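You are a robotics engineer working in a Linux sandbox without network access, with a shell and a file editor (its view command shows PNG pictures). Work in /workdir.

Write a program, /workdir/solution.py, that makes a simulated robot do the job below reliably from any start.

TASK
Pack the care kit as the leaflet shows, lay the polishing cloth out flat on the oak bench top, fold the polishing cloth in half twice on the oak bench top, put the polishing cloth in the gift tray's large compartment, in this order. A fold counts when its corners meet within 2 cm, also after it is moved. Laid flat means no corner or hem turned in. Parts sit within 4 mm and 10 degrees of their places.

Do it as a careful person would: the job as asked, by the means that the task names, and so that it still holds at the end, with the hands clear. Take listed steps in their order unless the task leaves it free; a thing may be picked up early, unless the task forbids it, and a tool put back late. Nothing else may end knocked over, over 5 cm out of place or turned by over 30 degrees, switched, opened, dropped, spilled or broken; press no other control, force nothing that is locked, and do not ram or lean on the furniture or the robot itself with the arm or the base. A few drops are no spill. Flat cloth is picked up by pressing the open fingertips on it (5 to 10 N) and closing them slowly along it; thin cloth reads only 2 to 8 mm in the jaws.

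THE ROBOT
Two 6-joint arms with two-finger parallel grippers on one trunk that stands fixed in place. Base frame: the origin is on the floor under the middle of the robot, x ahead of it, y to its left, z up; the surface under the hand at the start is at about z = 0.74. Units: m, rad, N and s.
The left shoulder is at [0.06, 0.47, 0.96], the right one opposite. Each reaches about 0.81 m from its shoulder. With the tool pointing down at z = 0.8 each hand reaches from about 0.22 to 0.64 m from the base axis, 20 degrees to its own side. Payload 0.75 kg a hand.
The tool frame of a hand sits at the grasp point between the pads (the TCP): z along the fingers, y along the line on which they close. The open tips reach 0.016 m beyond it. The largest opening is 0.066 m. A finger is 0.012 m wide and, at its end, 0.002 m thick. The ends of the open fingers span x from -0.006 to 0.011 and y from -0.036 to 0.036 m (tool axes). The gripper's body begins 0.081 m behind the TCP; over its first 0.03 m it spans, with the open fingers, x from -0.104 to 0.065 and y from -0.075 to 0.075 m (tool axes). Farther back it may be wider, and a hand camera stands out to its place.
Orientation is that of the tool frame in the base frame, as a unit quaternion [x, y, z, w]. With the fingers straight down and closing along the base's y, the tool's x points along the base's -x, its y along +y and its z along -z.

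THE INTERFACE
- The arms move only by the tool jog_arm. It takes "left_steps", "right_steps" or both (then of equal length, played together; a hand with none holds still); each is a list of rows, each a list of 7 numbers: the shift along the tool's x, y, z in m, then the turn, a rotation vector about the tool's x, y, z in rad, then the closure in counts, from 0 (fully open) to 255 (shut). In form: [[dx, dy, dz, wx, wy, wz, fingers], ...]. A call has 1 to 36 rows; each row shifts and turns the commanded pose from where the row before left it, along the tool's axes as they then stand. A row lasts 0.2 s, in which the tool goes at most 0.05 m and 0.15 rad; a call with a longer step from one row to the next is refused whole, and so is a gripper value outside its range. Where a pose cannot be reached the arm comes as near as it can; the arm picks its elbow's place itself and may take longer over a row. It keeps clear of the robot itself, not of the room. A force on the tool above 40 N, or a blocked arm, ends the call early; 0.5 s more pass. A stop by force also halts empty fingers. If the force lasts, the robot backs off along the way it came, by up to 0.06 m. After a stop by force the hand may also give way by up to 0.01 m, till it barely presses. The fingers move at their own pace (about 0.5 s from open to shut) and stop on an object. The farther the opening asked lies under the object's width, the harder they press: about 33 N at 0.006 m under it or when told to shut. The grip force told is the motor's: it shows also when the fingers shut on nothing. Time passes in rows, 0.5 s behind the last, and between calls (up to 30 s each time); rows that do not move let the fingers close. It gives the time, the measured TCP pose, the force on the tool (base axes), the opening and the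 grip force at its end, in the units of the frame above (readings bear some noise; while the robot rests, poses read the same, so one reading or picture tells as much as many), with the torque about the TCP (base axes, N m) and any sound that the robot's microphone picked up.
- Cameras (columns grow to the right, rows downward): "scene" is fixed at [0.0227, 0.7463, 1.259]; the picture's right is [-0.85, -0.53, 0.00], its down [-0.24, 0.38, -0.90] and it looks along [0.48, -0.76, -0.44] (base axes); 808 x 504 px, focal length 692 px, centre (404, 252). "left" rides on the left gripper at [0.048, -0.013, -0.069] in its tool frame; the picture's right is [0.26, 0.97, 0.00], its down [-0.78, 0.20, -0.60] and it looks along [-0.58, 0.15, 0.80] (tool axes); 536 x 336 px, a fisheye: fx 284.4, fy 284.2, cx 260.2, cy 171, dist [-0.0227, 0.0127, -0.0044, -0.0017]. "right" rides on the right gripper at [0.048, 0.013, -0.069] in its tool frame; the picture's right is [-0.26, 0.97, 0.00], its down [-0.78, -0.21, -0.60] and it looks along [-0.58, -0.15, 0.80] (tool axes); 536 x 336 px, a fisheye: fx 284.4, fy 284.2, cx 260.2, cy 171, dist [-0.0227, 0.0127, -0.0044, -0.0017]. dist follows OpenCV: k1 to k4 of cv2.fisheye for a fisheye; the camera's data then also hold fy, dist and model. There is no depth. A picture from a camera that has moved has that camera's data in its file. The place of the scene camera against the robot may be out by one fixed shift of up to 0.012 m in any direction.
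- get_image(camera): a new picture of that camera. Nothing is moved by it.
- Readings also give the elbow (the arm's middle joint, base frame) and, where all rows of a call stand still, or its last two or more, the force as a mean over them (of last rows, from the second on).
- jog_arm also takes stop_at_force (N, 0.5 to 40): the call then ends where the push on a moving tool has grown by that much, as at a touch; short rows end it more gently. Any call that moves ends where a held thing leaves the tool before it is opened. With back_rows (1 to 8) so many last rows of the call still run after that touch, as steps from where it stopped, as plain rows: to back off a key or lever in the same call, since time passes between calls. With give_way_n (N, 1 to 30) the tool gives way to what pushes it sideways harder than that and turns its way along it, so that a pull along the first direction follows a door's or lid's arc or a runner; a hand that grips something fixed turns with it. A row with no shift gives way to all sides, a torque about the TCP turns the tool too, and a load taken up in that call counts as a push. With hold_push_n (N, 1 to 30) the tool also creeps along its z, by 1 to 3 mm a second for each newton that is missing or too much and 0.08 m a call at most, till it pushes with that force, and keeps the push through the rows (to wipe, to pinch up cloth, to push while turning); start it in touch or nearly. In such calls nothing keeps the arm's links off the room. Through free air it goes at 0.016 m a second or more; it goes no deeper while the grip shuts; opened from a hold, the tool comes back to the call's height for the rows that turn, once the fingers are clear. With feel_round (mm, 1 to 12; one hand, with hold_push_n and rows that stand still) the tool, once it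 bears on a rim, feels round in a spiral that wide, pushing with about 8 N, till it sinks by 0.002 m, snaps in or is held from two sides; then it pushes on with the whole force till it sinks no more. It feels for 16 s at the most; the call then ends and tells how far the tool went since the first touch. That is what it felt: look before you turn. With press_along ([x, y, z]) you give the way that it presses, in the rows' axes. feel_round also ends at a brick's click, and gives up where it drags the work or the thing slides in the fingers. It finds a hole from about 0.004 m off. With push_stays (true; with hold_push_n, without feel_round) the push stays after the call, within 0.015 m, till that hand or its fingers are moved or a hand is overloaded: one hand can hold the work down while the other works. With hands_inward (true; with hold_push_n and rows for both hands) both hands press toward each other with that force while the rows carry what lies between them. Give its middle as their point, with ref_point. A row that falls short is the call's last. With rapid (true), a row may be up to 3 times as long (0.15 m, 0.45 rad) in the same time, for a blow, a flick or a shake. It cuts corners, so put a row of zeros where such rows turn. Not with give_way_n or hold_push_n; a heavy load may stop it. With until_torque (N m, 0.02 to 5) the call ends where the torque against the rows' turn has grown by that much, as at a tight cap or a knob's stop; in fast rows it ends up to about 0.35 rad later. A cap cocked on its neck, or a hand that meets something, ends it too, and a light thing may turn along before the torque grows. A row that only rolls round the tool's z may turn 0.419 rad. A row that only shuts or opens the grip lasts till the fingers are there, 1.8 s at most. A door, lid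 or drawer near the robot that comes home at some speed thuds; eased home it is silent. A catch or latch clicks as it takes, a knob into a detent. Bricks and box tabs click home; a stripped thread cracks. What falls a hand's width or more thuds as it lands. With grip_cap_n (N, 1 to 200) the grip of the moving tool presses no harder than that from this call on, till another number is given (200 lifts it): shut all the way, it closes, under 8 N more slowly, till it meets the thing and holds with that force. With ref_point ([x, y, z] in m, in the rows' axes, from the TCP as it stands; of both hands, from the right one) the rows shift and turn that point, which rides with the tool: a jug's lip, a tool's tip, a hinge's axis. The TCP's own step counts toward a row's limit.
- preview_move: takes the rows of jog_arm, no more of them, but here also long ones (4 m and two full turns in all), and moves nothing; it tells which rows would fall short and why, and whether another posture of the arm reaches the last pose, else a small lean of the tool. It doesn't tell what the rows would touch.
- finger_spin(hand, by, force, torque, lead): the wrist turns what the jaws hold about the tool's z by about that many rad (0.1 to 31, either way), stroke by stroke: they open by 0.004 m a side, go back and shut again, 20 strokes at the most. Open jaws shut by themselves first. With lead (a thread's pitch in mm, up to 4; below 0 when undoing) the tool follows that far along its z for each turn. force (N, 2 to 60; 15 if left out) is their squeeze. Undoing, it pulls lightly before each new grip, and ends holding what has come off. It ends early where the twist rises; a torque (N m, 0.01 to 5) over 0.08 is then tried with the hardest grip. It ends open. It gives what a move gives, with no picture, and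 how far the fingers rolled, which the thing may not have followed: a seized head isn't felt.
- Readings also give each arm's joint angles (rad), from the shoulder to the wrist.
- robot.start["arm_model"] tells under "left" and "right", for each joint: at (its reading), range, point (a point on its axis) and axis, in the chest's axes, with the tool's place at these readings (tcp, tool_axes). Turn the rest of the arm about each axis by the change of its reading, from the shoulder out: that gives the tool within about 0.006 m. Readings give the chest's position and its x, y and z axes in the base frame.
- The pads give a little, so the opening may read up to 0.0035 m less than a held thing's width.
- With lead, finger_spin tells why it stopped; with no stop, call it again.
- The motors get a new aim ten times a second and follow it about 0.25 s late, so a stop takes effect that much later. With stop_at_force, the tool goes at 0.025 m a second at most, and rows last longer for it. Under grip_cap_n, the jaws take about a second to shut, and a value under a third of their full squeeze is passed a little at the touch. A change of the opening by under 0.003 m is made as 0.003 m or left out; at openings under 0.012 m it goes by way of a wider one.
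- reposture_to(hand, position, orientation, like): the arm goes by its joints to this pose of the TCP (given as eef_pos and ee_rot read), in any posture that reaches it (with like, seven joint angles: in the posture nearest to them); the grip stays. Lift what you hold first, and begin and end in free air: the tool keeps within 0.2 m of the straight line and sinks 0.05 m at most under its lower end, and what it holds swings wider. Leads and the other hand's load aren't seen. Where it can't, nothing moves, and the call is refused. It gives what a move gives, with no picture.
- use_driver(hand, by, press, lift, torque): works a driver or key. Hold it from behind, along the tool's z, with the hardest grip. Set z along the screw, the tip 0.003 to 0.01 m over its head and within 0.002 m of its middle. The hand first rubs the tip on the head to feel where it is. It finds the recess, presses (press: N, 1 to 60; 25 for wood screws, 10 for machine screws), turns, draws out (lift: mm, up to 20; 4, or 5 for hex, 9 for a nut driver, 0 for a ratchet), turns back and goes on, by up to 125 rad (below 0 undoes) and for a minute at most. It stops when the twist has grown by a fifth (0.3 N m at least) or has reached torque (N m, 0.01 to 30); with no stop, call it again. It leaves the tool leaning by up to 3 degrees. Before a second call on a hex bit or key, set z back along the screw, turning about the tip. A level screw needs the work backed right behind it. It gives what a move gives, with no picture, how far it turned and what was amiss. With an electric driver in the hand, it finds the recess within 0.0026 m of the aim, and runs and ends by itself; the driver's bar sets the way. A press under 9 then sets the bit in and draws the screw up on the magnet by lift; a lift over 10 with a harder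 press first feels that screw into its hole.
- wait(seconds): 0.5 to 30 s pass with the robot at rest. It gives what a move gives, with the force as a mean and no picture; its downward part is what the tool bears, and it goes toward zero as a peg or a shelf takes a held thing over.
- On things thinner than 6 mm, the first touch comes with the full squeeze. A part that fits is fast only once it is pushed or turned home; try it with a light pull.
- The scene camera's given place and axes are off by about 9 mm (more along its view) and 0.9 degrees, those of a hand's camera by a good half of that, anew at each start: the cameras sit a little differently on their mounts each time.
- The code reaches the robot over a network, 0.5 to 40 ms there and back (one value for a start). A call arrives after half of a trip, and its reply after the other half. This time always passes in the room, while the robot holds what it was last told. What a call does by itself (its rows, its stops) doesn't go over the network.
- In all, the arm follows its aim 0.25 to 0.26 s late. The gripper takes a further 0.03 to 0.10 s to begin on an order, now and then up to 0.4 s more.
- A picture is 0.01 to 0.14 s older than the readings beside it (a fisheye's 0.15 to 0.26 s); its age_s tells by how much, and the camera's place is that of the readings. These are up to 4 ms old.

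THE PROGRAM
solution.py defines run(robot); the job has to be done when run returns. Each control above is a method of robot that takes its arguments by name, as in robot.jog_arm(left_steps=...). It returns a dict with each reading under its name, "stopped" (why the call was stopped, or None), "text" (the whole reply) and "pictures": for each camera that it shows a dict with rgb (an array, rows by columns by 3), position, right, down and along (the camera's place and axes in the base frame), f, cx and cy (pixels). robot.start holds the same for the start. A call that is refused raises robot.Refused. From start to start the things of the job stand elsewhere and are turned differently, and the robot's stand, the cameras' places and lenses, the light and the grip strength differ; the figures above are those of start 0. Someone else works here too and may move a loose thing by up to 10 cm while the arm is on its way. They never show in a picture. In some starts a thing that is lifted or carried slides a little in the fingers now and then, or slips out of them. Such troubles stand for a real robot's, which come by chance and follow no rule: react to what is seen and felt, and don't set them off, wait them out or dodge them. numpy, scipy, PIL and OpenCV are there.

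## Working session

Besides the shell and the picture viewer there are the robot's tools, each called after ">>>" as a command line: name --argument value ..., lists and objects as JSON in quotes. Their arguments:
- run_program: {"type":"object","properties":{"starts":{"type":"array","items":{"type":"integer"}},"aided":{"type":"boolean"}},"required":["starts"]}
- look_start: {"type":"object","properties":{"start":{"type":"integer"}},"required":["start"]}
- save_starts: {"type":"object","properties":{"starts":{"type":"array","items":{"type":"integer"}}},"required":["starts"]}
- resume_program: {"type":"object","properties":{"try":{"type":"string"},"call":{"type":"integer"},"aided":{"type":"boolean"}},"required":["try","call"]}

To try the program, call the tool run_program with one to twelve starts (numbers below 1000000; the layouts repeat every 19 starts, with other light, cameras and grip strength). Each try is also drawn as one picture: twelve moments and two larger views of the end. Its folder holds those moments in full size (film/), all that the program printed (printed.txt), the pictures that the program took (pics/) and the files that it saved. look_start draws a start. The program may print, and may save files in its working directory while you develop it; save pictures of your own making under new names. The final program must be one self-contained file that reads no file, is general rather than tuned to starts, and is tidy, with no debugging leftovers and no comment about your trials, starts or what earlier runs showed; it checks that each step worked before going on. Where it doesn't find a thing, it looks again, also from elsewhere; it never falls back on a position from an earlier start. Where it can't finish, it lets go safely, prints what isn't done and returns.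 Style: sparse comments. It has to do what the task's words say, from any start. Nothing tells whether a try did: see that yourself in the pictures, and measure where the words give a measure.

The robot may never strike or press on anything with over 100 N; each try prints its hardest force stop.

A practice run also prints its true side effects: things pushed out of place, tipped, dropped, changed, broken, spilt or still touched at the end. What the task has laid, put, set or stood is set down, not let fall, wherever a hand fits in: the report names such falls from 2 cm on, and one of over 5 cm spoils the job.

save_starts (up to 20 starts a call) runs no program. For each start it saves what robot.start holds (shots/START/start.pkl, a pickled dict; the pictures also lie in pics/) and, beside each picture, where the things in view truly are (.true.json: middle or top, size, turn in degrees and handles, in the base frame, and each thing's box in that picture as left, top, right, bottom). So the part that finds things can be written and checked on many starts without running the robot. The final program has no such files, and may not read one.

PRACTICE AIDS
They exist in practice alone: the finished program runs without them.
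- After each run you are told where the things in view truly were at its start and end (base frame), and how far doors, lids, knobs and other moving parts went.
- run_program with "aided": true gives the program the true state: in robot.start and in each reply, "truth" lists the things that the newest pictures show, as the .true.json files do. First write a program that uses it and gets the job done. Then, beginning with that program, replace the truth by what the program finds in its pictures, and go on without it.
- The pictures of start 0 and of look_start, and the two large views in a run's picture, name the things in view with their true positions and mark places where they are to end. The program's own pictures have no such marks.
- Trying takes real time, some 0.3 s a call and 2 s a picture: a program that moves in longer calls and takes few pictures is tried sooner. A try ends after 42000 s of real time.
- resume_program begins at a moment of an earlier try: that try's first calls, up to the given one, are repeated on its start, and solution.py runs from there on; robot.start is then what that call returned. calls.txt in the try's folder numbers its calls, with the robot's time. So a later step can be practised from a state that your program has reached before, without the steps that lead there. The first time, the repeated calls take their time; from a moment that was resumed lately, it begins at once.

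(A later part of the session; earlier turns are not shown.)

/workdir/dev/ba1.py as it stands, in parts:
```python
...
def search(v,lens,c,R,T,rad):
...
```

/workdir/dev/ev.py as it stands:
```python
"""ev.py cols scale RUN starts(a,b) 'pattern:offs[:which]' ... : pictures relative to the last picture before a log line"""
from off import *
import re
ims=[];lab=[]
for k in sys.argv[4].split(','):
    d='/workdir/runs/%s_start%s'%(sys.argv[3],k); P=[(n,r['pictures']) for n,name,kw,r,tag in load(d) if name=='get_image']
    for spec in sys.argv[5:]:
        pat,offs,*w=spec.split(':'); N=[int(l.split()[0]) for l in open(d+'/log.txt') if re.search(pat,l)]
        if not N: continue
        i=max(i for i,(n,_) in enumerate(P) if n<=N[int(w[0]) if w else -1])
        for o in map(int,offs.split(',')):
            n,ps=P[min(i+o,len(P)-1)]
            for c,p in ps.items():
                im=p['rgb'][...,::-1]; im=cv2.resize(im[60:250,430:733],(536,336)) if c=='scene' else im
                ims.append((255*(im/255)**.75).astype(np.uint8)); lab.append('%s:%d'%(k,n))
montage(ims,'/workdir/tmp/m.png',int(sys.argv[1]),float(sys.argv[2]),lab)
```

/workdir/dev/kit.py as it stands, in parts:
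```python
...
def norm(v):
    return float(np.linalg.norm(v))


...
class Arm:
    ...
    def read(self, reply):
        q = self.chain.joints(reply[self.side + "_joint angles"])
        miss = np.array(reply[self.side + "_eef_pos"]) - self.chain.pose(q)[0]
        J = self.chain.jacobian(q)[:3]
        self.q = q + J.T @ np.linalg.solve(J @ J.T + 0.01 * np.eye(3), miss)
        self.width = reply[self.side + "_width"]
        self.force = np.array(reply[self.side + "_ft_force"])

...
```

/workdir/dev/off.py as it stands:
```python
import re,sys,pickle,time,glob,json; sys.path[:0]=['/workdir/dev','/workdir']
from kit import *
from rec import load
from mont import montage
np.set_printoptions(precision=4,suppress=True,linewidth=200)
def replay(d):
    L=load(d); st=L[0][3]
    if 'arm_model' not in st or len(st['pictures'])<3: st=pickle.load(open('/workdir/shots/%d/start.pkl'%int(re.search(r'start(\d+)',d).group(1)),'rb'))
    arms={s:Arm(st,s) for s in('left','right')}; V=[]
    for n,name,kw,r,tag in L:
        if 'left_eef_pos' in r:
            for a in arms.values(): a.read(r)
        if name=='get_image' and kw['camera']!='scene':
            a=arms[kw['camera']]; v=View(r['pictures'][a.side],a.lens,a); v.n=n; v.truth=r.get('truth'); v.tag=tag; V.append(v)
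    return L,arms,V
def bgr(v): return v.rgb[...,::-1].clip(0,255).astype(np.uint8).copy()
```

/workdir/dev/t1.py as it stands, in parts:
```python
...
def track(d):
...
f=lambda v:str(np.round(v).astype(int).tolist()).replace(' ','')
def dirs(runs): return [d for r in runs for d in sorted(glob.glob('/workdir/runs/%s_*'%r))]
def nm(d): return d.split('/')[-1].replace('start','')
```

View /workdir/tmp/m.png

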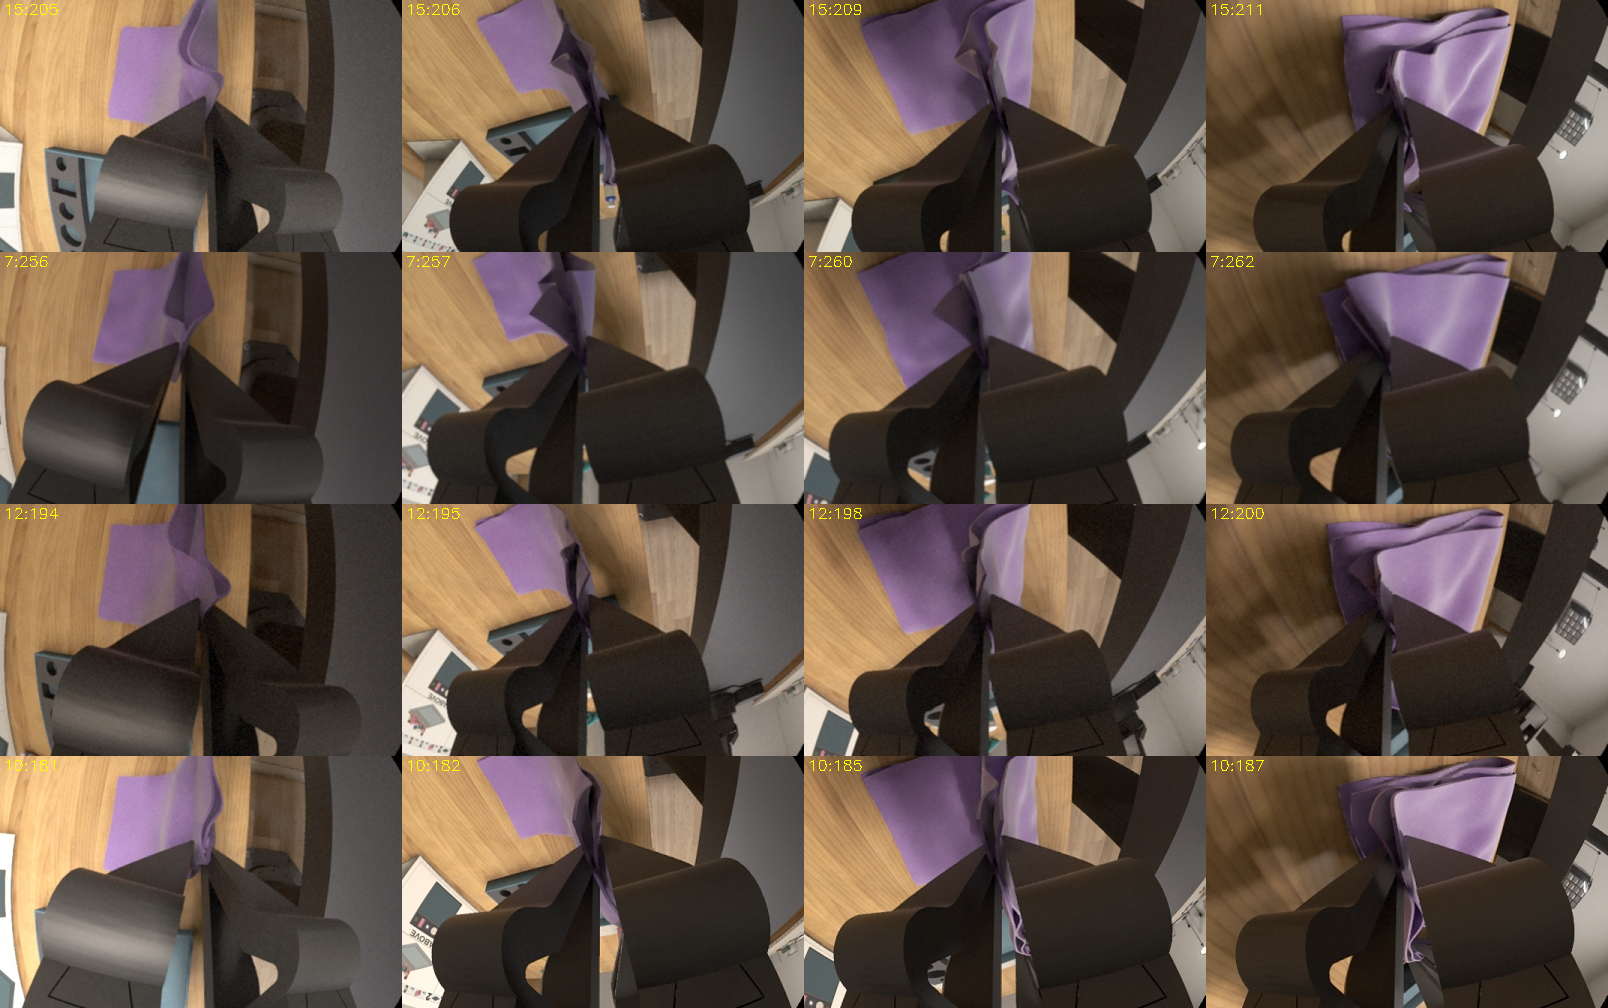

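```bash
cd /workdir/dev; cat t1.py t3.py; cat ../src/c_arm.py ../src/d_rig.py
```

```text
"""t1.py RUNS: caches per call (n,name,tag,tips L,R,widths,corners,tray) into runs/*/track.pkl"""
from off import *
import tracer,os
def quick(d):
    out=[]
    for p in [d+'/log.pkl']+sorted(glob.glob(d+'/log_*.pkl')):
      with open(p,'rb') as f:
        while True:
            try: x=pickle.load(f)
            except Exception: break
            x[3].pop('pictures'); out.append(x)
    return out
def track(d):
    if os.path.exists(d+'/track.pkl'): return pickle.load(open(d+'/track.pkl','rb'))
    ctx,off,_=tracer.U(open(sorted(glob.glob(d+'/state*.pkl'),key=len)[-1],'rb')).load(); f=ctx['f']; T={}; X=[]
    for k,name,kw,rep,tag in quick(d):
        for t in rep.get('truth') or []: T[t['name']]=t
        if 'left_eef_pos' in rep:
            for a in f.rig.arms: a.read(rep)
        c=T.get('polishing cloth'); tr=T.get('gift tray')
        X.append(dict(n=k,name=name,tag=tag,arms=''.join(s[0] for s in('left','right') if s+'_steps' in kw),push=kw.get('hold_push_n'),tips=[1000*(a.tips()-[0,0,.74]) for a in f.rig.arms],R=[a.pose()[1] for a in f.rig.arms],w=[1000*a.width for a in f.rig.arms],F=[a.force for a in f.rig.arms],
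          c=None if not c else 1000*(np.array(c['own_corners'])+off-[0,0,.74]),fresh=any(t['name']=='polishing cloth' for t in rep.get('truth') or []),tray=tr and (np.array(tr['centre'][:2])*1000,tr.get('turn',tr.get('turn_deg'))),stopped=rep.get('stopped'),cloth=c))
    pickle.dump(X,open(d+'/track.pkl','wb')); return X
f=lambda v:str(np.round(v).astype(int).tolist()).replace(' ','')
def dirs(runs): return [d for r in runs for d in sorted(glob.glob('/workdir/runs/%s_*'%r))]
def nm(d): return d.split('/')[-1].replace('start','')
from t1 import *
for d in dirs(sys.argv[1:]):
    X=track(d); S=[x for x in X if x['tag'] in('take_end','second_fold') and x['name']=='jog_arm']
    if len(S)<12: continue
    s=[x for x in X if x['tag']=='take_fold'][0]['c']; o=np.argsort(s[:,0]); L4,L3=sorted(o[:2],key=lambda i:s[i,2]); L1,L2=sorted(o[2:],key=lambda i:s[i,2])
    a,b,c=[x for x in S if x['tag']=='second_fold'][-3:]
    print(nm(d).ljust(6),*[f(t) for t in a['tips']],'open',*[f(b['tips'][i]-a['tips'][i]) for i in (0,1)],f(b['w']),f((b['c']-a['c'])[[L1,L3,L4]]),'ret',f((c['c']-b['c'])[[L1,L3,L4]]),b['stopped'] or '')
print(a['R'][0].round(2)); print(a['R'][1].round(2))


class Trouble(Exception):
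    """A step cannot go on as planned."""


def shell(low, high, step=0.014):
    """Points on the edges of a box and on its face toward the fingertips."""
    axes = [np.linspace(a, b, math.ceil((b - a) / step) + 1) for a, b in zip(low, high)]
    points = np.array(list(itertools.product(*axes)))
    outer = np.isclose(points, low) | np.isclose(points, high)
    return points[(outer.sum(1) >= 2) | np.isclose(points[:, 2], high[2])]


HAND_BODY = np.vstack([shell((-0.022, -0.075, -0.108), (0.024, 0.075, -0.081)),
                       shell((-0.104, -0.022, -0.138), (-0.06, 0.022, -0.101)),
                       shell((0.035, -0.025, -0.1), (0.065, 0.025, -0.073)),
                       shell((-0.022, -0.03, -0.2), (0.022, 0.03, -0.125), 0.03)])
HAND_BALLS = np.array([[-0.08, 0, -0.118], [-0.04, 0, -0.12], [0.045, 0, -0.085], [0, 0, -0.135], [0, 0, -0.17]]
                      + [[0, y, z] for z in (-0.095, -0.055) for y in (-0.055, -0.02, 0.02, 0.055)]
                      + [[0, -0.02, -0.012], [0, 0.02, -0.012]])
BALL_RADII = np.array([0.035] * 21 + [0.027] * 4 + [0.02] * 2)
TIPS = np.array([0.0035, 0.0, TIP])


@functools.lru_cache(maxsize=None)
def finger_points(width):
    depths = (0, 0.006, 0.012, 0.02, 0.028, 0.036, 0.045, 0.055, 0.065, 0.075)
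    return np.vstack([finger_section(width, side, d) for side in (-1, 1) for d in depths])


def tip_pose(xy, height, R):
    """The tool's pose with its fingertips at a height over a place on the bench."""
    return at(xy, BENCH_Z + height + 0.005 * abs(R[2, 0])) - R @ TIPS, R


def finger_pose(xy, height, R, opening):
    """The pose of a leaning tool with the lower of its fingertips at a height over a place."""
    return tip_pose(xy, height, R)[0] + R[:, 1] * np.sign(R[2, 1]) * opening / 2, R


class Arm:
    """One arm and its camera. `errors` holds joint offsets, joint sag, and the camera's shift and turn."""
    SPREAD = np.array([0.03, 0.015, 0.015, 0.06, 0.03, 0.02] + [0.002, 0.002, 0.002] + [0.005] * 3 + [0.006] * 3)
    LAG = np.array([0.002, 0.019, 0.006, 0.0015, 0.003, 0.001])

    def __init__(self, start, side):
        self.side = side
        self.chain = Chain(start["arm_model"][side], np.array(start["chest position"]))
        self.outward = math.copysign(1.0, self.chain.shoulder[1])
        self.errors = np.zeros(len(self.SPREAD))
        self.read(start)
        self.rest()
        self.opening, self.load = OPEN, np.zeros((0, 3))
        picture, (p, R) = start["pictures"][side], self.chain.pose(self.q)
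        axes = np.column_stack([picture[k] for k in ("right", "down", "along")])
        self.nominal_mount = R.T @ (picture["position"] - p), Rotation.from_matrix(R.T @ axes).as_matrix()
        self.lens, self.gains = Lens(picture), np.ones(3, np.float32)

    def read(self, reply):
        q = self.chain.joints(reply[self.side + "_joint angles"])
        miss = np.array(reply[self.side + "_eef_pos"]) - self.chain.pose(q)[0]
        J = self.chain.jacobian(q)[:3]
        self.q = q + J.T @ np.linalg.solve(J @ J.T + 0.01 * np.eye(3), miss)
        self.width = reply[self.side + "_width"]
        self.force = np.array(reply[self.side + "_ft_force"])

    def rest(self):
        """Takes the measured pose as the commanded one."""
        self.goal, self.lead, self.command = self.q.copy(), np.zeros(6), self.chain.pose(self.q)

    def astray(self):
        (p, R), (wanted, facing) = self.pose(), self.aim()
        return norm(p - wanted) > 0.045 or norm(rotvec(R.T @ facing)) > 0.2

    def offsets(self, q, errors):
        bend = np.array([0, math.sin(q[1] + self.chain.crook), math.sin(q[1] + q[2]) - 1, math.sin(q[3]), 0, 0])
        return errors[:6] + bend * np.r_[0, errors[6:9], 0, 0]

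    def pose(self, q=None, errors=None):
        q = self.q if q is None else q
        return self.chain.pose(q + self.offsets(q, self.errors if errors is None else errors))

    def aim(self):
        return self.pose(self.goal)

    def solve(self, p, R, slack=0.0):
        q = self.chain.solve(p, R, slack)
        return None if q is None else q - self.offsets(q, self.errors)

    def leaning(self, p, R, slack=0.012):
        """R, leant away from the shoulder as little as brings the place p into reach."""
        axis = unit(np.cross(at(p - self.chain.shoulder, 0), UP))
        for lean in np.arange(0, 1.3, 0.02):
            leant = rot(axis * lean) @ R
            if self.chain.solve(p, leant, slack) is not None:
                return leant
        return R

    def track(self, poses, q=None, pieces=12):
        """Joint angles along straight lines through the poses, or None where the arm cannot follow."""
        q, track = self.goal if q is None else q, []
        p0, R0 = self.pose(q)
        for p, R in poses:
            turn = rotvec(R0.T @ R)
            for t in np.arange(1, pieces + 1) / pieces:
                before, q = q, self.solve(p0 + t * (p - p0), R0 @ rot(turn * t))
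                if q is None or np.abs(q - before).max() > 1.2:
                    return None
                track.append(q)
            p0, R0 = p, R
        return track

    def tips(self):
        p, R = self.pose()
        return p + R @ TIPS

    def upright(self, share=1.0):
        """The tool's orientation with a share of its lean taken out."""
        R = self.aim()[1]
        return blend(R, swing(R[:, 2], -UP) @ R, share)

    def balls(self, q):
        """The middles of balls that cover the arm and the hand."""
        points, _, p, R = self.chain.links(q + self.offsets(q, self.errors))
        return np.vstack([np.linspace(points[1], points[2], 6)[2:], np.linspace(points[2], points[3], 9)[1:],
                          p + HAND_BALLS @ R.T])

    def mount(self, errors=None):
        e = self.errors if errors is None else errors
        return self.nominal_mount[0] + e[9:12], rot(e[12:15]) @ self.nominal_mount[1]

    def camera(self, q, errors=None):
        (p, R), (m, M) = self.pose(q, errors), self.mount(errors)
        return p + R @ m, R @ M

    def clear_pixels(self, width):
        """The part of the hand camera's picture that its own fingers leave free."""
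        clear = (self.lens.grid[..., 2] > 0.5).astype(np.uint8)
        clear[[0, -1]] = clear[:, [0, -1]] = 0
        m, M = self.mount()
        for side in (-1, 1):
            tip, middle, back = (finger_section(width, side, d) for d in (0.0, 0.046, 0.075))
            bulge = np.array([[0, 0, 0], [0, side * 0.014, 0]] * 2)
            for solid in (np.vstack([tip, middle]), np.vstack([middle + bulge, back + bulge * 0.3])):
                t = np.linspace(0, 1, 6)[:, None, None, None]
                points = (solid[:, None] * t + solid[None] * (1 - t)).reshape(-1, 3)
                hull = cv2.convexHull(np.round(self.lens.pixels((points - m) @ M)).astype(np.int32))
                cv2.fillConvexPoly(clear, hull, 0)
        return cv2.erode(clear, disc(2))

    def facing(self, target, distance, R, ray=(-0.3, 0.0, 0.95)):
        """The tool's place from which its camera has the target ahead of the fingertips."""
        return np.asarray(target, float) - R @ (unit(ray) * distance + self.mount()[0])

    def row(self, q, opening):
        """The jog row to joint angles q; it leads each joint by what its friction holds back."""
        change = np.clip(self.lead + 10 * (q - self.goal), -self.LAG, self.LAG) - self.lead
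        p0, R0 = self.command
        for share in (1.0, 0.5, 0.2, 0.0):
            p1, R1 = self.chain.pose(q + self.lead + share * change)
            if norm(p1 - p0) < 0.049:
                break
        shift, turn = R0.T @ (p1 - p0), rotvec(R0.T @ R1)
        shift, turn = shift / max(1.0, norm(shift) / 0.0495), turn / max(1.0, norm(turn) / 0.148)
        self.goal, self.lead, self.opening = q, self.lead + share * change, opening
        self.command = p0 + R0 @ shift, R0 @ rot(turn)
        return [*map(float, shift), *map(float, turn), round(255 * (1 - opening / OPEN))]


class Stopped(Trouble):
    """The robot ended a move early."""


class Rig:
    """Both arms and the cameras."""

    def __init__(self, robot):
        self.robot, self.clock = robot, robot.start["clock"]
        self.left, self.right = self.arms = Arm(robot.start, "left"), Arm(robot.start, "right")
        self.scene_lens = Lens(robot.start["pictures"]["scene"])
        self.room = {"bench": [Solid((0.7, 0, BENCH_Z - 0.1), np.eye(3), (0.6, 1.0, 0.1))],
                     "trunk": [Solid((0, 0, 0.7), np.eye(3), (0.178, 0.6, 0.135))]}

    def other(self, arm):
        return self.right if arm is self.left else self.left

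    def look(self, arm=None):
        name = arm.side if arm else "scene"
        return View(self.robot.get_image(camera=name)["pictures"][name], arm.lens if arm else self.scene_lens, arm)

    def play(self, rows, trust=0.5, **options):
        """Runs jog rows; `trust` is how much of the miss at the end is put down to the commanded pose."""
        count = len(next(iter(rows.values())))
        for i in range(0, count, 36):
            try:
                reply = self.robot.jog_arm(**{a.side + "_steps": r[i:i + 36] for a, r in rows.items()}, **options)
            except self.robot.Refused as refusal:
                reply = dict(self.robot.wait(seconds=0.5), stopped=str(refusal))
            self.clock = reply["clock"]
            for arm in self.arms:
                arm.read(reply)
            astray = i + 36 >= count and trust and any(arm.astray() for arm in rows)
            if reply["stopped"] or astray:
                for arm in rows:
                    arm.rest()
                raise Stopped(reply["stopped"] or "an arm has not got to its goal")
        for arm in rows:
            arm.command = arm.chain.pose(arm.goal + arm.lead + trust * (arm.q - arm.goal))

    def follow(self, tracks, speed=0.2, opening=None, still=0, **options):
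        """Moves along tracks of joint angles, of one length for both arms, at a limited pace."""
        tracks = {a: np.vstack([a.goal] + list(t)) for a, t in tracks.items()}
        cost = 1e-6
        for arm, track in tracks.items():
            poses = [arm.chain.pose(q) for q in track]
            cost = np.maximum(cost, [max(norm(b[0] - a[0]) / min(0.2 * speed, 0.042), norm(rotvec(a[1].T @ b[1])) / 0.12)
                                     for a, b in zip(poses, poses[1:])])
            cost = np.maximum(cost, np.abs(np.diff(track, axis=0)).max(1) / 0.14)
        clock = np.r_[0, np.cumsum(cost)]
        times = np.linspace(0, clock[-1], math.ceil(clock[-1]) + 1)[1:]
        if clock[-1] > 2 and speed > 0.05:
            times = np.r_[0.3 * times[0], times[:-1], clock[-1] - 0.3 * times[0], clock[-1]]
        rows = {}
        for arm, track in tracks.items():
            steps = np.column_stack([np.interp(times, clock, column) for column in track.T])
            width = arm.opening if opening is None else opening
            rows[arm] = [arm.row(q, width) for q in list(steps) + [steps[-1]] * still]
        self.play(rows, **options)

    def move(self, paths, speed=0.2, **options):
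        """Moves tools in straight lines through lists of poses."""
        tracks = {arm: arm.track(poses) for arm, poses in paths.items()}
        if any(track is None for track in tracks.values()):
            raise Trouble("a pose is out of reach")
        self.follow(tracks, speed, **options)

    def home_in(self, arm, pose, point):
        """Comes down to a pose until a point of the tool reads true; friction then acts alike on the way on down."""
        p, R = pose
        q, back = arm.solve(p, R), arm.solve(p + 0.008 * UP, R)
        if q is None or back is None:
            raise Trouble("a pose is out of reach")
        back += 0.004 * np.sign(back - q)
        for _ in range(4):
            self.play({arm: [arm.row(k, arm.opening) for k in (back, back, (back + q) / 2, q, q)]}, trust=0.6)
            place, facing = arm.pose()
            if norm((place + facing @ point - p - R @ point) * (1, 1, 0.25)) < 0.0011:
                return

    def push(self, arm, rows, force, **options):
        """Runs rows while the tool bears down with a force."""
        with contextlib.suppress(Stopped):
            self.play({arm: rows}, trust=0, hold_push_n=force, press_along=(-arm.aim()[1][2]).tolist(), **options)
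            arm.goal = arm.q.copy()
            p, R = arm.chain.pose(arm.q + arm.lead)
            arm.command = p - 0.003 * UP, R

    def grip(self, arms, opening, rows=1, **options):
        steps = {a: [a.row(a.goal, w) for w in np.linspace(a.opening, opening, rows + 1)[1:]] for a in arms}
        self.play(steps, trust=0.0, **options)

    def gap(self, points, ignore=()):
        """The least distance from points to the known things in the room."""
        return min(solid.gaps(points).min() for name, solids in self.room.items() if name not in ignore
                   for solid in solids)

    def hand_gap(self, pose, opening, ignore=(), touch=()):
        """The room round a hand at a pose; its fingers alone may touch the things named in `touch`."""
        p, R = pose
        return min(self.gap(p + finger_points(round(opening, 3)) @ R.T, (*ignore, *touch)),
                   self.gap(p + HAND_BODY @ R.T, ignore) - 0.003)

    def arm_gap(self, arm, q, opening=None):
        (p, R), opening = arm.pose(q), arm.opening if opening is None else opening
        points = np.vstack([finger_points(round(opening, 3)), HAND_BODY, arm.load])
        return min(self.gap(p + points @ R.T), self.gap(arm.balls(q)[3:12]) - 0.03)

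    def apart(self, arm, q, other_q=None):
        other = self.other(arm)
        offsets = arm.balls(q)[:, None] - other.balls(other.goal if other_q is None else other_q)
        return float((np.linalg.norm(offsets, axis=-1) - BALL_RADII - BALL_RADII[:, None]).min())

    def route(self, arm, q, opening):
        """Joint angles by which the arm gets to q clear of the room and the other arm, or None."""
        def raised(q, z, pull):
            p, R = arm.pose(q)
            p = at(p - pull * unit(at(p - arm.chain.shoulder, 0)), max(z, p[2]))
            lifted = arm.solve(p, arm.leaning(p, R))
            return q if lifted is None or np.abs(lifted - q).max() > 1.2 else lifted

        def clear(way):
            track = np.vstack([np.linspace(a, b, int(np.abs((b - a) * [1, 1, 1, 0.4, 0.4, 0.2]).max() / 0.04) + 2)[1:]
                               for a, b in zip(way, way[1:])])
            for k in track:
                p = arm.pose(k)[0]
                need = min([0.018] + [gap - 0.003 + 0.1 * max(0.0, norm(p - place) - 0.04) for place, gap in ends])
                if self.arm_gap(arm, k, opening) < need or self.apart(arm, k) < between:
                    return None
            return track
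        ends = [(arm.pose(k)[0], self.arm_gap(arm, k, opening)) for k in (arm.goal, q)]
        between = min(0.015, self.apart(arm, arm.goal) - 0.003)
        for z, pull in ((0, 0), (0.84, 0), (0.87, 0), (0.9, 0), (0.93, 0), (0.96, 0.06), (0.87, 0.15), (1.05, 0.04), (1.05, 0.15)):
            track = clear([arm.goal, raised(arm.goal, z, pull), raised(q, z, pull), q] if z else [arm.goal, q])
            if track is not None:
                return track
        return None

    def go(self, arm, q, opening=None, speed=0.2, alone=True, **options):
        """Takes an arm through free air to joint angles q; if it works alone, the other one makes way."""
        if q is None:
            raise Trouble("a pose is out of reach")
        widest = max(arm.opening, opening or 0.0, arm.width)
        track = self.route(arm, q, widest)
        if track is None and alone:
            self.park(self.other(arm))
            track = self.route(arm, q, widest)
        if track is None:
            raise Trouble(f"there is no free way for the {arm.side} arm")
        self.follow({arm: track}, speed, opening, **options)

    def park(self, arm):
        q = arm.solve(arm.chain.shoulder + [0.27, -0.05 * arm.outward, 0.07], downward(0))
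        if np.abs(q - arm.goal).max() > 0.1:
            self.go(arm, q, alone=False)
```

```bash
cd /workdir/dev; cat > u1.py <<'EOF'
"""F2: held corners relative to right tips (clamp, raised, release), aim error, result"""
from t1 import *
np.set_printoptions(precision=1)
print('        clamp L3 L4 (rel tips) | release L3 L4 | tips-L1 tips-L2 | after: L2,L3,L4 - L1')
for d in dirs(sys.argv[1:]):
    X=track(d); S=[x for x in X if x['tag']=='second_fold' and x['name']=='jog_arm']
    if len(S)<5: continue
    k=[x for x in X if x['tag']=='take_corners'][-1]
    s=[x for x in X if x['tag']=='take_fold' and x['n']<k['n']][-1]['c']; o=np.argsort(s[:,0]); L4,L3=sorted(o[:2],key=lambda i:s[i,2]); L1=[i for i in o[2:] if (i-L4)%2][0]; L2=[i for i in o[2:] if i!=L1][0]
    a,b,c=S[-3:]
    g=lambda v:f(v).ljust(11)
    print(nm(d).ljust(7),'%4.1f'%k['w'][1],g((k['c']-k['tips'][1])[L3,:2]),g((k['c']-k['tips'][1])[L4,:2]),'|',g((a['c']-a['tips'][1])[L3]),g((a['c']-a['tips'][1])[L4]),'|',g((a['tips'][1]-a['c'])[L1,:2]),g((a['tips'][1]-a['c'])[L2,:2]),'|',*[g((c['c']-c['c'][L1])[i,:2]) for i in (L2,L3,L4)],round(norm(a['tips'][0]-a['tips'][1])))
EOF
time python3 u1.py 111 112 113
```

```text
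        clamp L3 L4 (rel tips) | release L3 L4 | tips-L1 tips-L2 | after: L2,L3,L4 - L1Traceback (most recent call last):
  File "/workdir/dev/u1.py", line 8, in <module>
    k=[x for x in X if x['tag']=='take_corners'][-1]
      ~~~~~~~~~~~~~~~~~~~~~~~~~~~~~~~~~~~~~~~~~~^^^^
IndexError: list index out of range

real	0m0.358s
user	0m0.509s
sys	0m0.040s
```

```bash
cd /workdir/dev; sed -i "s/x\['tag'\]=='take_corners'\]/x['tag'] in('take_corners','take_end')]/" u1.py; sed -i "s/f=ctx\['f'\]; T={}/f=ctx['f']; f=getattr(f,'folder',f); T={}/" t1.py; time python3 u1.py 111 113 112
```

```text
        clamp L3 L4 (rel tips) | release L3 L4 | tips-L1 tips-L2 | after: L2,L3,L4 - L1
111_0    2.5 [-9,-27]    [-19,-24]   | [10,-29,2]  [14,-29,9]  | [-14,42]    [-20,34]    | [5,8]       [8,18]      [4,14]      91
111_10   2.4 [-18,-35]   [-21,-32]   | [25,-29,9]  [21,-31,15] | [-24,35]    [-21,32]    | [-2,3]      [10,5]      [0,-1]      81
111_11   2.5 [-19,-38]   [-13,-33]   | [18,-33,10] [9,-32,8]   | [-31,15]    [-12,40]    | [-19,-26]   [5,-14]     [-18,-20]   90
111_12   2.6 [-13,-32]   [-22,-31]   | [16,-30,-3] [13,-32,12] | [-16,47]    [-17,42]    | [1,6]       [1,15]      [2,13]      88
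111_13   2.3 [-13,-35]   [-20,-30]   | [16,-31,2]  [16,-29,13] | [-18,41]    [-21,35]    | [4,6]       [2,8]       [0,9]       91
111_14   2.5 [-16,-36]   [-23,-32]   | [16,-31,-2] [11,-34,11] | [-16,39]    [-17,34]    | [0,5]       [1,5]       [-4,3]      90
111_15   2.5 [-8,-32]    [-15,-31]   | [7,-32,1]   [14,-31,10] | [-15,47]    [-15,42]    | [0,5]       [6,21]      [9,26]      90
111_17   2.5 [-16,-32]   [-18,-30]   | [20,-29,3]  [16,-29,14] | [-19,46]    [-21,37]    | [2,8]       [3,14]      [-2,11]     90
111_3    2.4 [-16,-36]   [-20,-27]   | [18,-31,9]  [13,-28,11] | [-25,37]    [-24,33]    | [-1,3]      [-4,3]      [-13,6]     91
111_4    2.5 [-13,-32]   [-23,-31]   | [19,-24,-3] [13,-31,14] | [-12,44]    [-15,37]    | [2,8]       [8,16]      [5,10]      90
111_7    2.5 [-13,-36]   [-20,-38]   | [20,-33,0]  [18,-41,1]  | [-20,17]    [-22,34]    | [1,-17]     [1,-18]     [-5,-26]    88
113_1    2.7 [-11,-23]   [-16,-21]   | [13,-25,-1] [12,-26,8]  | [-21,34]    [-22,30]    | [2,4]       [-11,5]     [-6,3]      90
113_11   2.5 [-10,-31]   [-18,-28]   | [13,-28,4]  [15,-27,13] | [-18,35]    [-19,30]    | [0,5]       [1,6]       [-3,5]      92
113_15   2.5 [-9,-31]    [-17,-30]   | [7,-31,4]   [12,-31,14] | [-14,39]    [-16,33]    | [2,6]       [16,13]     [11,10]     91
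113_16   2.4 [-3,-27]    [-12,-29]   | [14,-32,6]  [18,-30,10] | [-21,41]    [-18,37]    | [-4,4]      [3,11]      [5,13]      87
113_17   2.5 [-19,-33]   [-20,-31]   | [22,-27,7]  [16,-31,14] | [-20,29]    [-22,22]    | [2,6]       [3,-4]      [-4,-7]     87
113_18   2.5 [-16,-26]   [-16,-26]   | [19,-24,1]  [15,-26,7]  | [-18,38]    [-13,33]    | [-4,5]      [1,8]       [-4,5]      89
113_5    2.3 [-15,-37]   [-21,-35]   | [18,-31,16] [12,-34,14] | [-29,21]    [-25,25]    | [-5,-3]     [3,-9]      [-10,-13]   85
113_6    2.3 [-22,-32]   [-19,-29]   | [15,-32,9]  [10,-32,8]  | [-25,25]    [-16,16]    | [-9,8]      [0,-4]      [-14,-6]    91
113_8    2.5 [-7,-40]    [-7,-33]    | [17,-34,3]  [13,-28,3]  | [-23,32]    [-22,25]    | [-1,7]      [-6,-5]     [-15,0]     87
113_9    2.5 [-8,-32]    [-23,-27]   | [12,-26,-1] [9,-29,13]  | [-22,15]    [-21,28]    | [-1,-13]    [-9,-14]    [-18,-20]   79
112_101  2.3 [-19,-27]   [-20,-28]   | [16,-26,4]  [15,-29,9]  | [-20,31]    [-16,26]    | [-3,5]      [1,3]       [2,0]       92Traceback (most recent call last):
  File "/workdir/dev/u1.py", line 6, in <module>
    X=track(d); S=[x for x in X if x['tag']=='second_fold' and x['name']=='jog_arm']
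  File "/workdir/dev/t1.py", line 19, in track
    for a in f.rig.arms: a.read(rep)
             ^^^^^
AttributeError: 'NoneType' object has no attribute 'rig'

real	0m2.798s
user	0m2.714s
sys	0m0.264s
```

```bash
cd /workdir/dev; cat > u2.py <<'EOF'
"""per-corner offsets (L2,L3,L4 - L1) in F2's frame through turn, take_fold, stow, pat (changes)"""
import re,glob,sys,numpy as np
def C(l): return np.array(eval(re.search(r'\[\[\S*\]\]',l).group(0)),float)
f=lambda v:str(np.round(v).astype(int).tolist()).replace(' ','').replace('],[',' ').strip('[]').ljust(20)
X=[]
for run in sys.argv[1:]:
  for d in sorted(glob.glob('/workdir/runs/%s_*'%run)):
    L=open(d+'/log.txt').read().split('\n'); g=lambda p:[l for l in L if p in l and 'RAISED' not in l and '[[' in l]
    if not g('stow@') or not g('take_end@'): continue
    i=L.index(g('take_end@')[-1]); s=C([l for l in L[:i] if 'take_fold@' in l][-1]); o=np.argsort(s[:,0]); r=[]
    L4,L3=sorted(o[:2],key=lambda i:s[i,2]); L1=[i for i in o[2:] if (i-L4)%2][0]; L2=[i for i in o[2:] if i!=L1][0]
    for l,M in ((g('second_fold@')[-1],0),(g('turn@')[-1],1),(g('take_fold@')[-1],1),(g('stow@')[-1],1),(g('see@')[-1],1)):
        c=C(l); e=(c-c[L1])[[L2,L3,L4],:2]; r.append(np.c_[-e[:,0]*0-e[:,1],e[:,0]] if M else e)
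    X.append(r); print(d.split('/')[-1].replace('start','').ljust(7),f(r[0]),*map(f,np.diff(r,axis=0)),f(r[-1]),g('take_fold@')[-1].split()[4][-3:])
X=np.array(X); D=np.diff(X,axis=1)
for n,o in(('mean',np.mean),('sd',np.std)): print(n.ljust(7),f(o(X[:,0],0)),*map(f,o(D,0)),f(o(X[:,-1],0)))
EOF
python3 u2.py 111 112 113
```

```text
111_0   5,8 8,18 4,14        -1,0 -4,-2 -6,-4     0,0 1,0 -1,2         0,3 -3,0 -2,0        0,0 0,1 0,0          4,11 2,17 -5,12      8.2
111_10  -2,3 10,5 0,-1       -1,-1 -1,0 -1,-1     0,0 -1,1 -2,1        1,2 -8,2 -5,-1       -1,0 0,1 0,-1        -3,4 0,9 -8,-3       8.4
111_11  -19,-26 5,-14 -18,-20 4,-4 2,8 0,-2        0,0 -1,2 -3,2        2,-2 7,-2 3,-6       0,0 3,0 -1,-1        -13,-32 16,-6 -19,-27 8.4
111_12  1,6 1,15 2,13        -1,-1 -3,-2 -4,-2    0,0 0,0 -2,1         0,2 -1,1 -4,-1       0,0 1,0 1,0          0,7 -2,14 -7,11      8.0
111_13  4,6 2,8 0,9          -2,0 -3,0 -3,-2      0,0 0,0 -2,1         0,2 0,1 -1,-1        -1,0 -1,0 0,0        1,8 -2,9 -6,7        7.4
111_14  0,5 1,5 -4,3         -1,-1 -1,-1 -1,-3    0,0 0,0 -2,1         1,1 -3,0 -5,-3       0,1 1,0 1,0          0,6 -2,4 -11,-2      8.0
111_15  0,5 6,21 9,26        0,0 5,8 -7,-3        0,0 -2,-2 -1,-2      0,1 -4,-5 4,1        0,0 2,2 1,0          0,6 7,24 6,22        8.4
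111_17  2,8 3,14 -2,11       -2,1 -5,-1 -4,-3     0,-1 0,-1 -4,0       1,2 2,4 3,5          -1,0 -1,0 0,0        0,10 -1,16 -7,13     7.0
111_3   -1,3 -4,3 -13,6      -1,0 -2,-1 -3,-4     0,0 -1,1 -5,1        2,1 3,0 3,-2         0,0 0,0 1,-1         0,4 -4,3 -17,0       6.3
111_4   2,8 8,16 5,10        -2,-1 -4,-1 -3,-1    1,1 0,0 -1,1         1,1 -1,2 0,6         0,-1 0,-1 0,-2       2,8 3,16 1,14        7.6
111_7   1,-17 1,-18 -5,-26   3,0 3,0 5,-2         0,0 -3,2 -5,2        3,1 0,1 5,0          -1,0 -1,0 0,0        6,-16 0,-15 0,-26    5.0
112_101 -3,5 1,3 2,0         -2,-1 -2,-1 -1,0     1,0 -3,-1 -4,-1      0,1 -5,-1 -4,1       0,0 0,0 0,0          -4,5 -9,0 -7,0       7.5
112_102 -4,2 -5,-6 -3,-4     0,-1 1,-2 1,-3       0,0 0,0 -2,0         1,0 3,-3 7,-2        0,-1 1,-1 1,-1       -3,0 0,-12 4,-10     1.8
112_103 5,6 1,3 0,1          -3,1 -2,0 -2,0       1,0 0,0 -2,0         1,2 1,0 0,0          0,0 0,0 0,0          4,9 0,3 -4,1         8.6
112_104 -1,2 -5,-5 -9,-8     -2,0 0,-1 1,-1       1,1 0,0 -3,1         1,1 0,1 1,0          0,0 0,0 0,0          -1,4 -5,-5 -10,-8    8.0
112_105 -2,7 -3,-6 -9,-12    -1,-2 2,-2 2,-3      0,0 0,0 -4,0         1,2 -5,2 -4,0        0,0 0,0 0,0          -2,7 -6,-6 -15,-15   9.0
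113_1   2,4 -11,5 -6,3       -1,0 -3,-6 -3,-6     -1,0 -3,1 -4,2       -1,2 4,-1 9,2        0,1 0,0 0,0          -1,7 -13,-1 -4,1     5.9
113_11  0,5 1,6 -3,5         0,1 -1,-1 -1,-1      -1,0 -1,0 -2,2       1,0 2,0 -1,-3        0,0 -1,-1 -1,-1      0,6 0,4 -8,2         8.7
113_17  2,6 3,-4 -4,-7       -2,1 0,1 1,0         0,0 0,0 -3,0         -1,1 -3,0 -4,-2      1,0 1,0 2,0          0,8 1,-3 -8,-9       8.8
113_18  -4,5 1,8 -4,5        -2,-1 -3,-1 -3,-3    1,0 0,0 -1,1         2,1 1,0 -2,-1        -1,0 -1,0 -1,-1      -4,5 -2,7 -11,1      7.9
113_5   -5,-3 3,-9 -10,-13   0,-1 1,2 0,-2        1,0 -1,3 -2,3        -4,0 10,-6 8,-5      0,0 0,0 0,-1         -8,-4 13,-10 -4,-18  4.0
113_6   -9,8 0,-4 -14,-6     -1,-3 1,-1 1,-5      -1,1 -3,0 -6,2       0,-1 -2,2 1,-2       3,-2 0,-1 2,-2       -8,3 -4,-4 -16,-13   7.0
113_8   -1,7 -6,-5 -15,0     -1,-1 1,-3 1,-5      0,0 -1,0 -2,0        0,2 -4,-1 -7,-5      0,-1 1,-1 5,-4       -2,7 -9,-10 -18,-14  7.1
113_9   -1,-13 -9,-14 -18,-20 4,0 5,-2 6,-5        -1,-1 -1,0 -10,-3    3,2 0,-1 5,-8        -1,0 -1,0 -1,0       4,-12 -6,-17 -18,-36 6.2
mean    -1,2 0,2 -5,0        -1,-1 -1,0 -1,-3     0,0 -1,0 -3,1        1,1 0,0 0,-1         0,0 0,0 0,-1         -1,3 -1,2 -8,-4     
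sd      5,8 5,10 7,12        2,1 3,3 3,2          1,0 1,1 2,1          1,1 4,2 4,3          1,1 1,1 1,1          4,10 6,11 7,14      
```

```bash
cd /workdir/dev; python3 ev.py 4 .75 113 8,9,17,5 'take_fold@:0' 'stow@:1,2,3'
```

```text
(no output)
```

View /workdir/tmp/m.png

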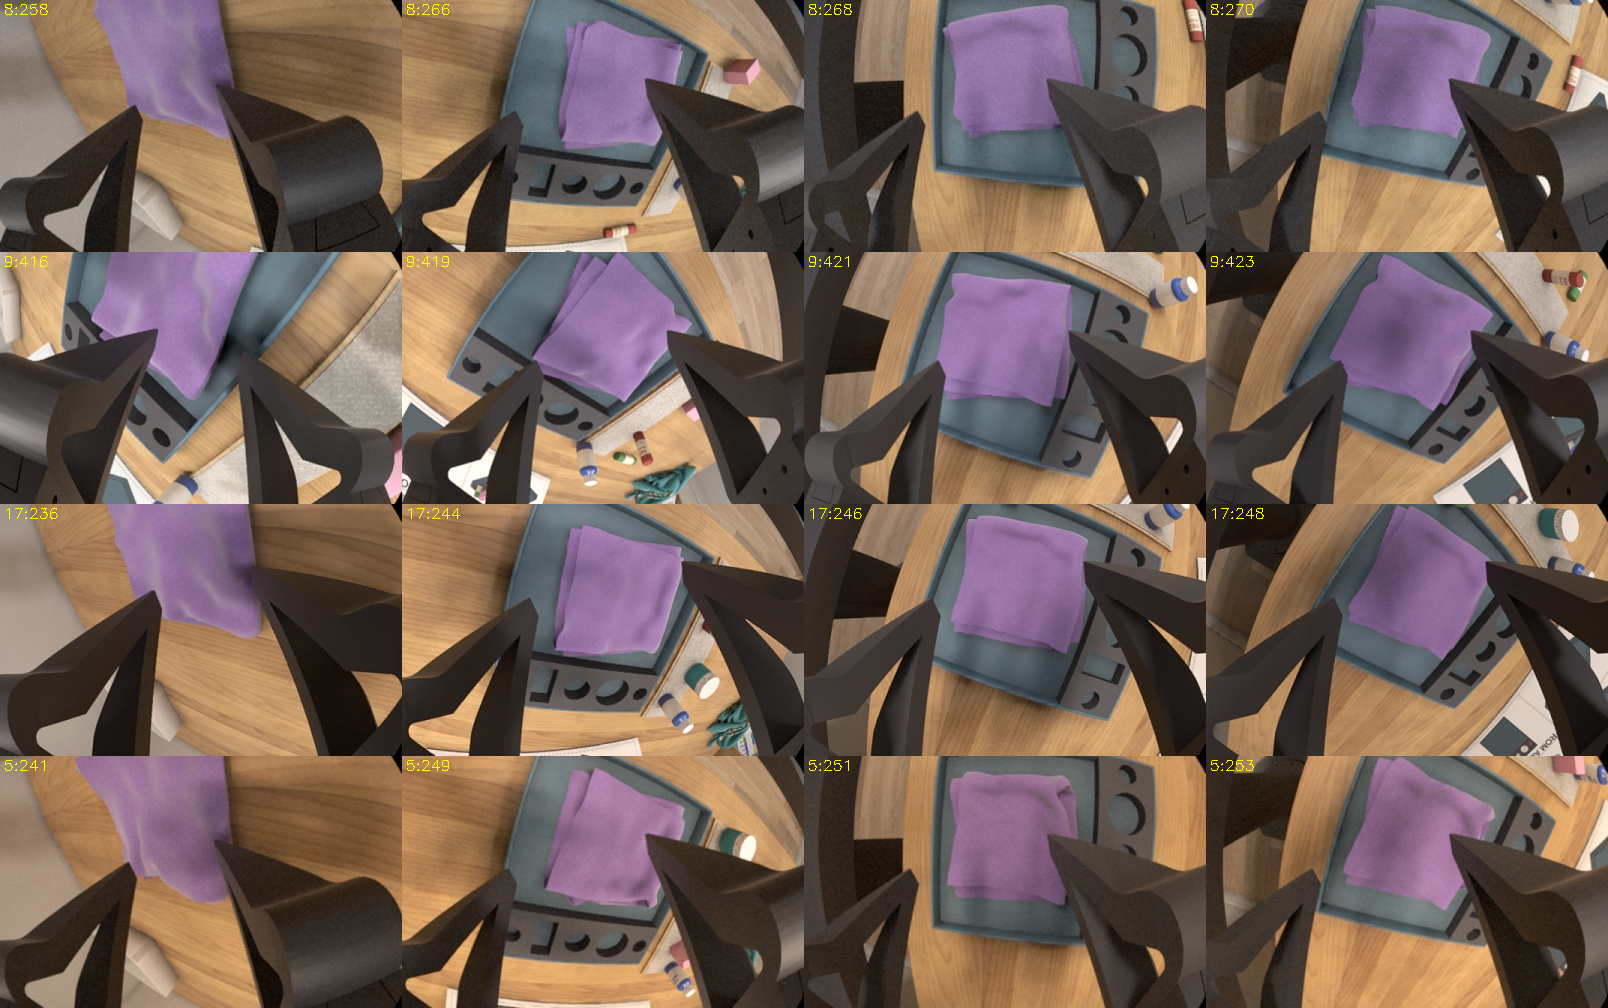

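```bash
cd /workdir/dev; sed -i "s/sorted(glob.glob(d+'\/state\*.pkl'),key=len)\[-1\]/max(glob.glob(d+'\/state*.pkl'),key=lambda p:(len(p),p))/" t1.py; rm -f ../runs/112_*/track.pkl; cat > u3.py <<'EOF'
from t1 import *
import itertools
R=[]
for d in dirs(sys.argv[1:]):
    X=track(d); S=[x for x in X if x['tag']=='second_fold' and x['name']=='jog_arm']
    P=[x for x in X if x['tag']=='pat']
    if len(S)<5 or not P: continue
    k=[x for x in X if x['tag'] in('take_corners','take_end')][-1]
    s=[x for x in X if x['tag']=='take_fold' and x['n']<k['n']][-1]['c']; o=np.argsort(s[:,0]); L4,L3=sorted(o[:2],key=lambda i:s[i,2]); L1=[i for i in o[2:] if (i-L4)%2][0]; L2=[i for i in o[2:] if i!=L1][0]
    a=S[-3]; I=[L1,L2,L3,L4]; e=P[-1]['c'][I]; e=np.c_[-e[:,1],e[:,0],e[:,2]]
    R.append((nm(d),(a['c']-a['tips'][1])[I],S[-1]['c'][I],e))
D=lambda c:max(norm(a-b) for a,b in itertools.combinations(c,2))
def ev(name,corr,fix=False):
    best=None
    for bx,by in itertools.product(range(-10,11),repeat=2):
        C=np.array([corr(r[1]) for r in R]); C=C-C.mean(0)+[bx,by]; out=[]
        for r,c in zip(R,C):
            e=r[3].copy(); e[2:,:2]+=c
            if fix and e[0,1]-e[1,1]>10: e[0]=e[1]+[0,-6,0]
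            out.append(D(e))
        s=np.mean(np.minimum(out,28)**3)
        if best is None or s<best[0]: best=s,bx,by,out
    print(name.ljust(22),best[1:3],f(np.sort(best[3])))
print('as is',f(np.sort([D(r[3]) for r in R])))
for fix in (0,1):
    ev('bias',lambda a:np.zeros(2),fix)
    ev('silhouette',lambda a:np.array([a[:2,0].max(),a[:2,1].min()]),fix)
    ev('silh - held',lambda a:np.array([a[:2,0].max()-a[2:,0].mean(),a[:2,1].min()-a[2:,1].mean()]),fix)
    ev('silh - held y',lambda a:np.array([a[:2,0].max(),a[:2,1].min()-a[2:,1].mean()]),fix)
EOF
python3 u3.py 111 112 113
```

```text
as is [12,12,13,15,15,15,16,17,17,18,18,18,20,22,22,26,26,29,40,41]
bias                   (3, 3) [11,11,12,13,13,15,15,16,16,18,18,20,21,21,22,24,24,32,36,43]
silhouette             (5, 2) [9,9,10,11,11,13,13,13,14,14,15,15,15,16,18,22,23,29,34,50]
silh - held            (5, 1) [9,10,10,11,12,13,13,14,14,14,15,15,15,17,17,18,24,31,35,52]
silh - held y          (5, 1) [9,10,11,12,12,12,12,13,13,13,14,15,15,16,18,18,22,32,35,51]
bias                   (4, 1) [11,11,11,11,11,13,15,15,16,17,18,18,19,19,20,23,26,29,31,47]
silhouette             (6, 0) [9,9,10,11,11,12,12,12,13,14,14,14,15,16,17,19,21,23,35,53]
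silh - held            (5, 0) [9,11,11,11,12,13,13,14,14,14,15,15,15,17,17,19,23,23,34,55]
silh - held y          (6, 1) [9,10,11,11,11,12,12,12,14,14,14,14,15,17,17,17,23,23,35,55]
```

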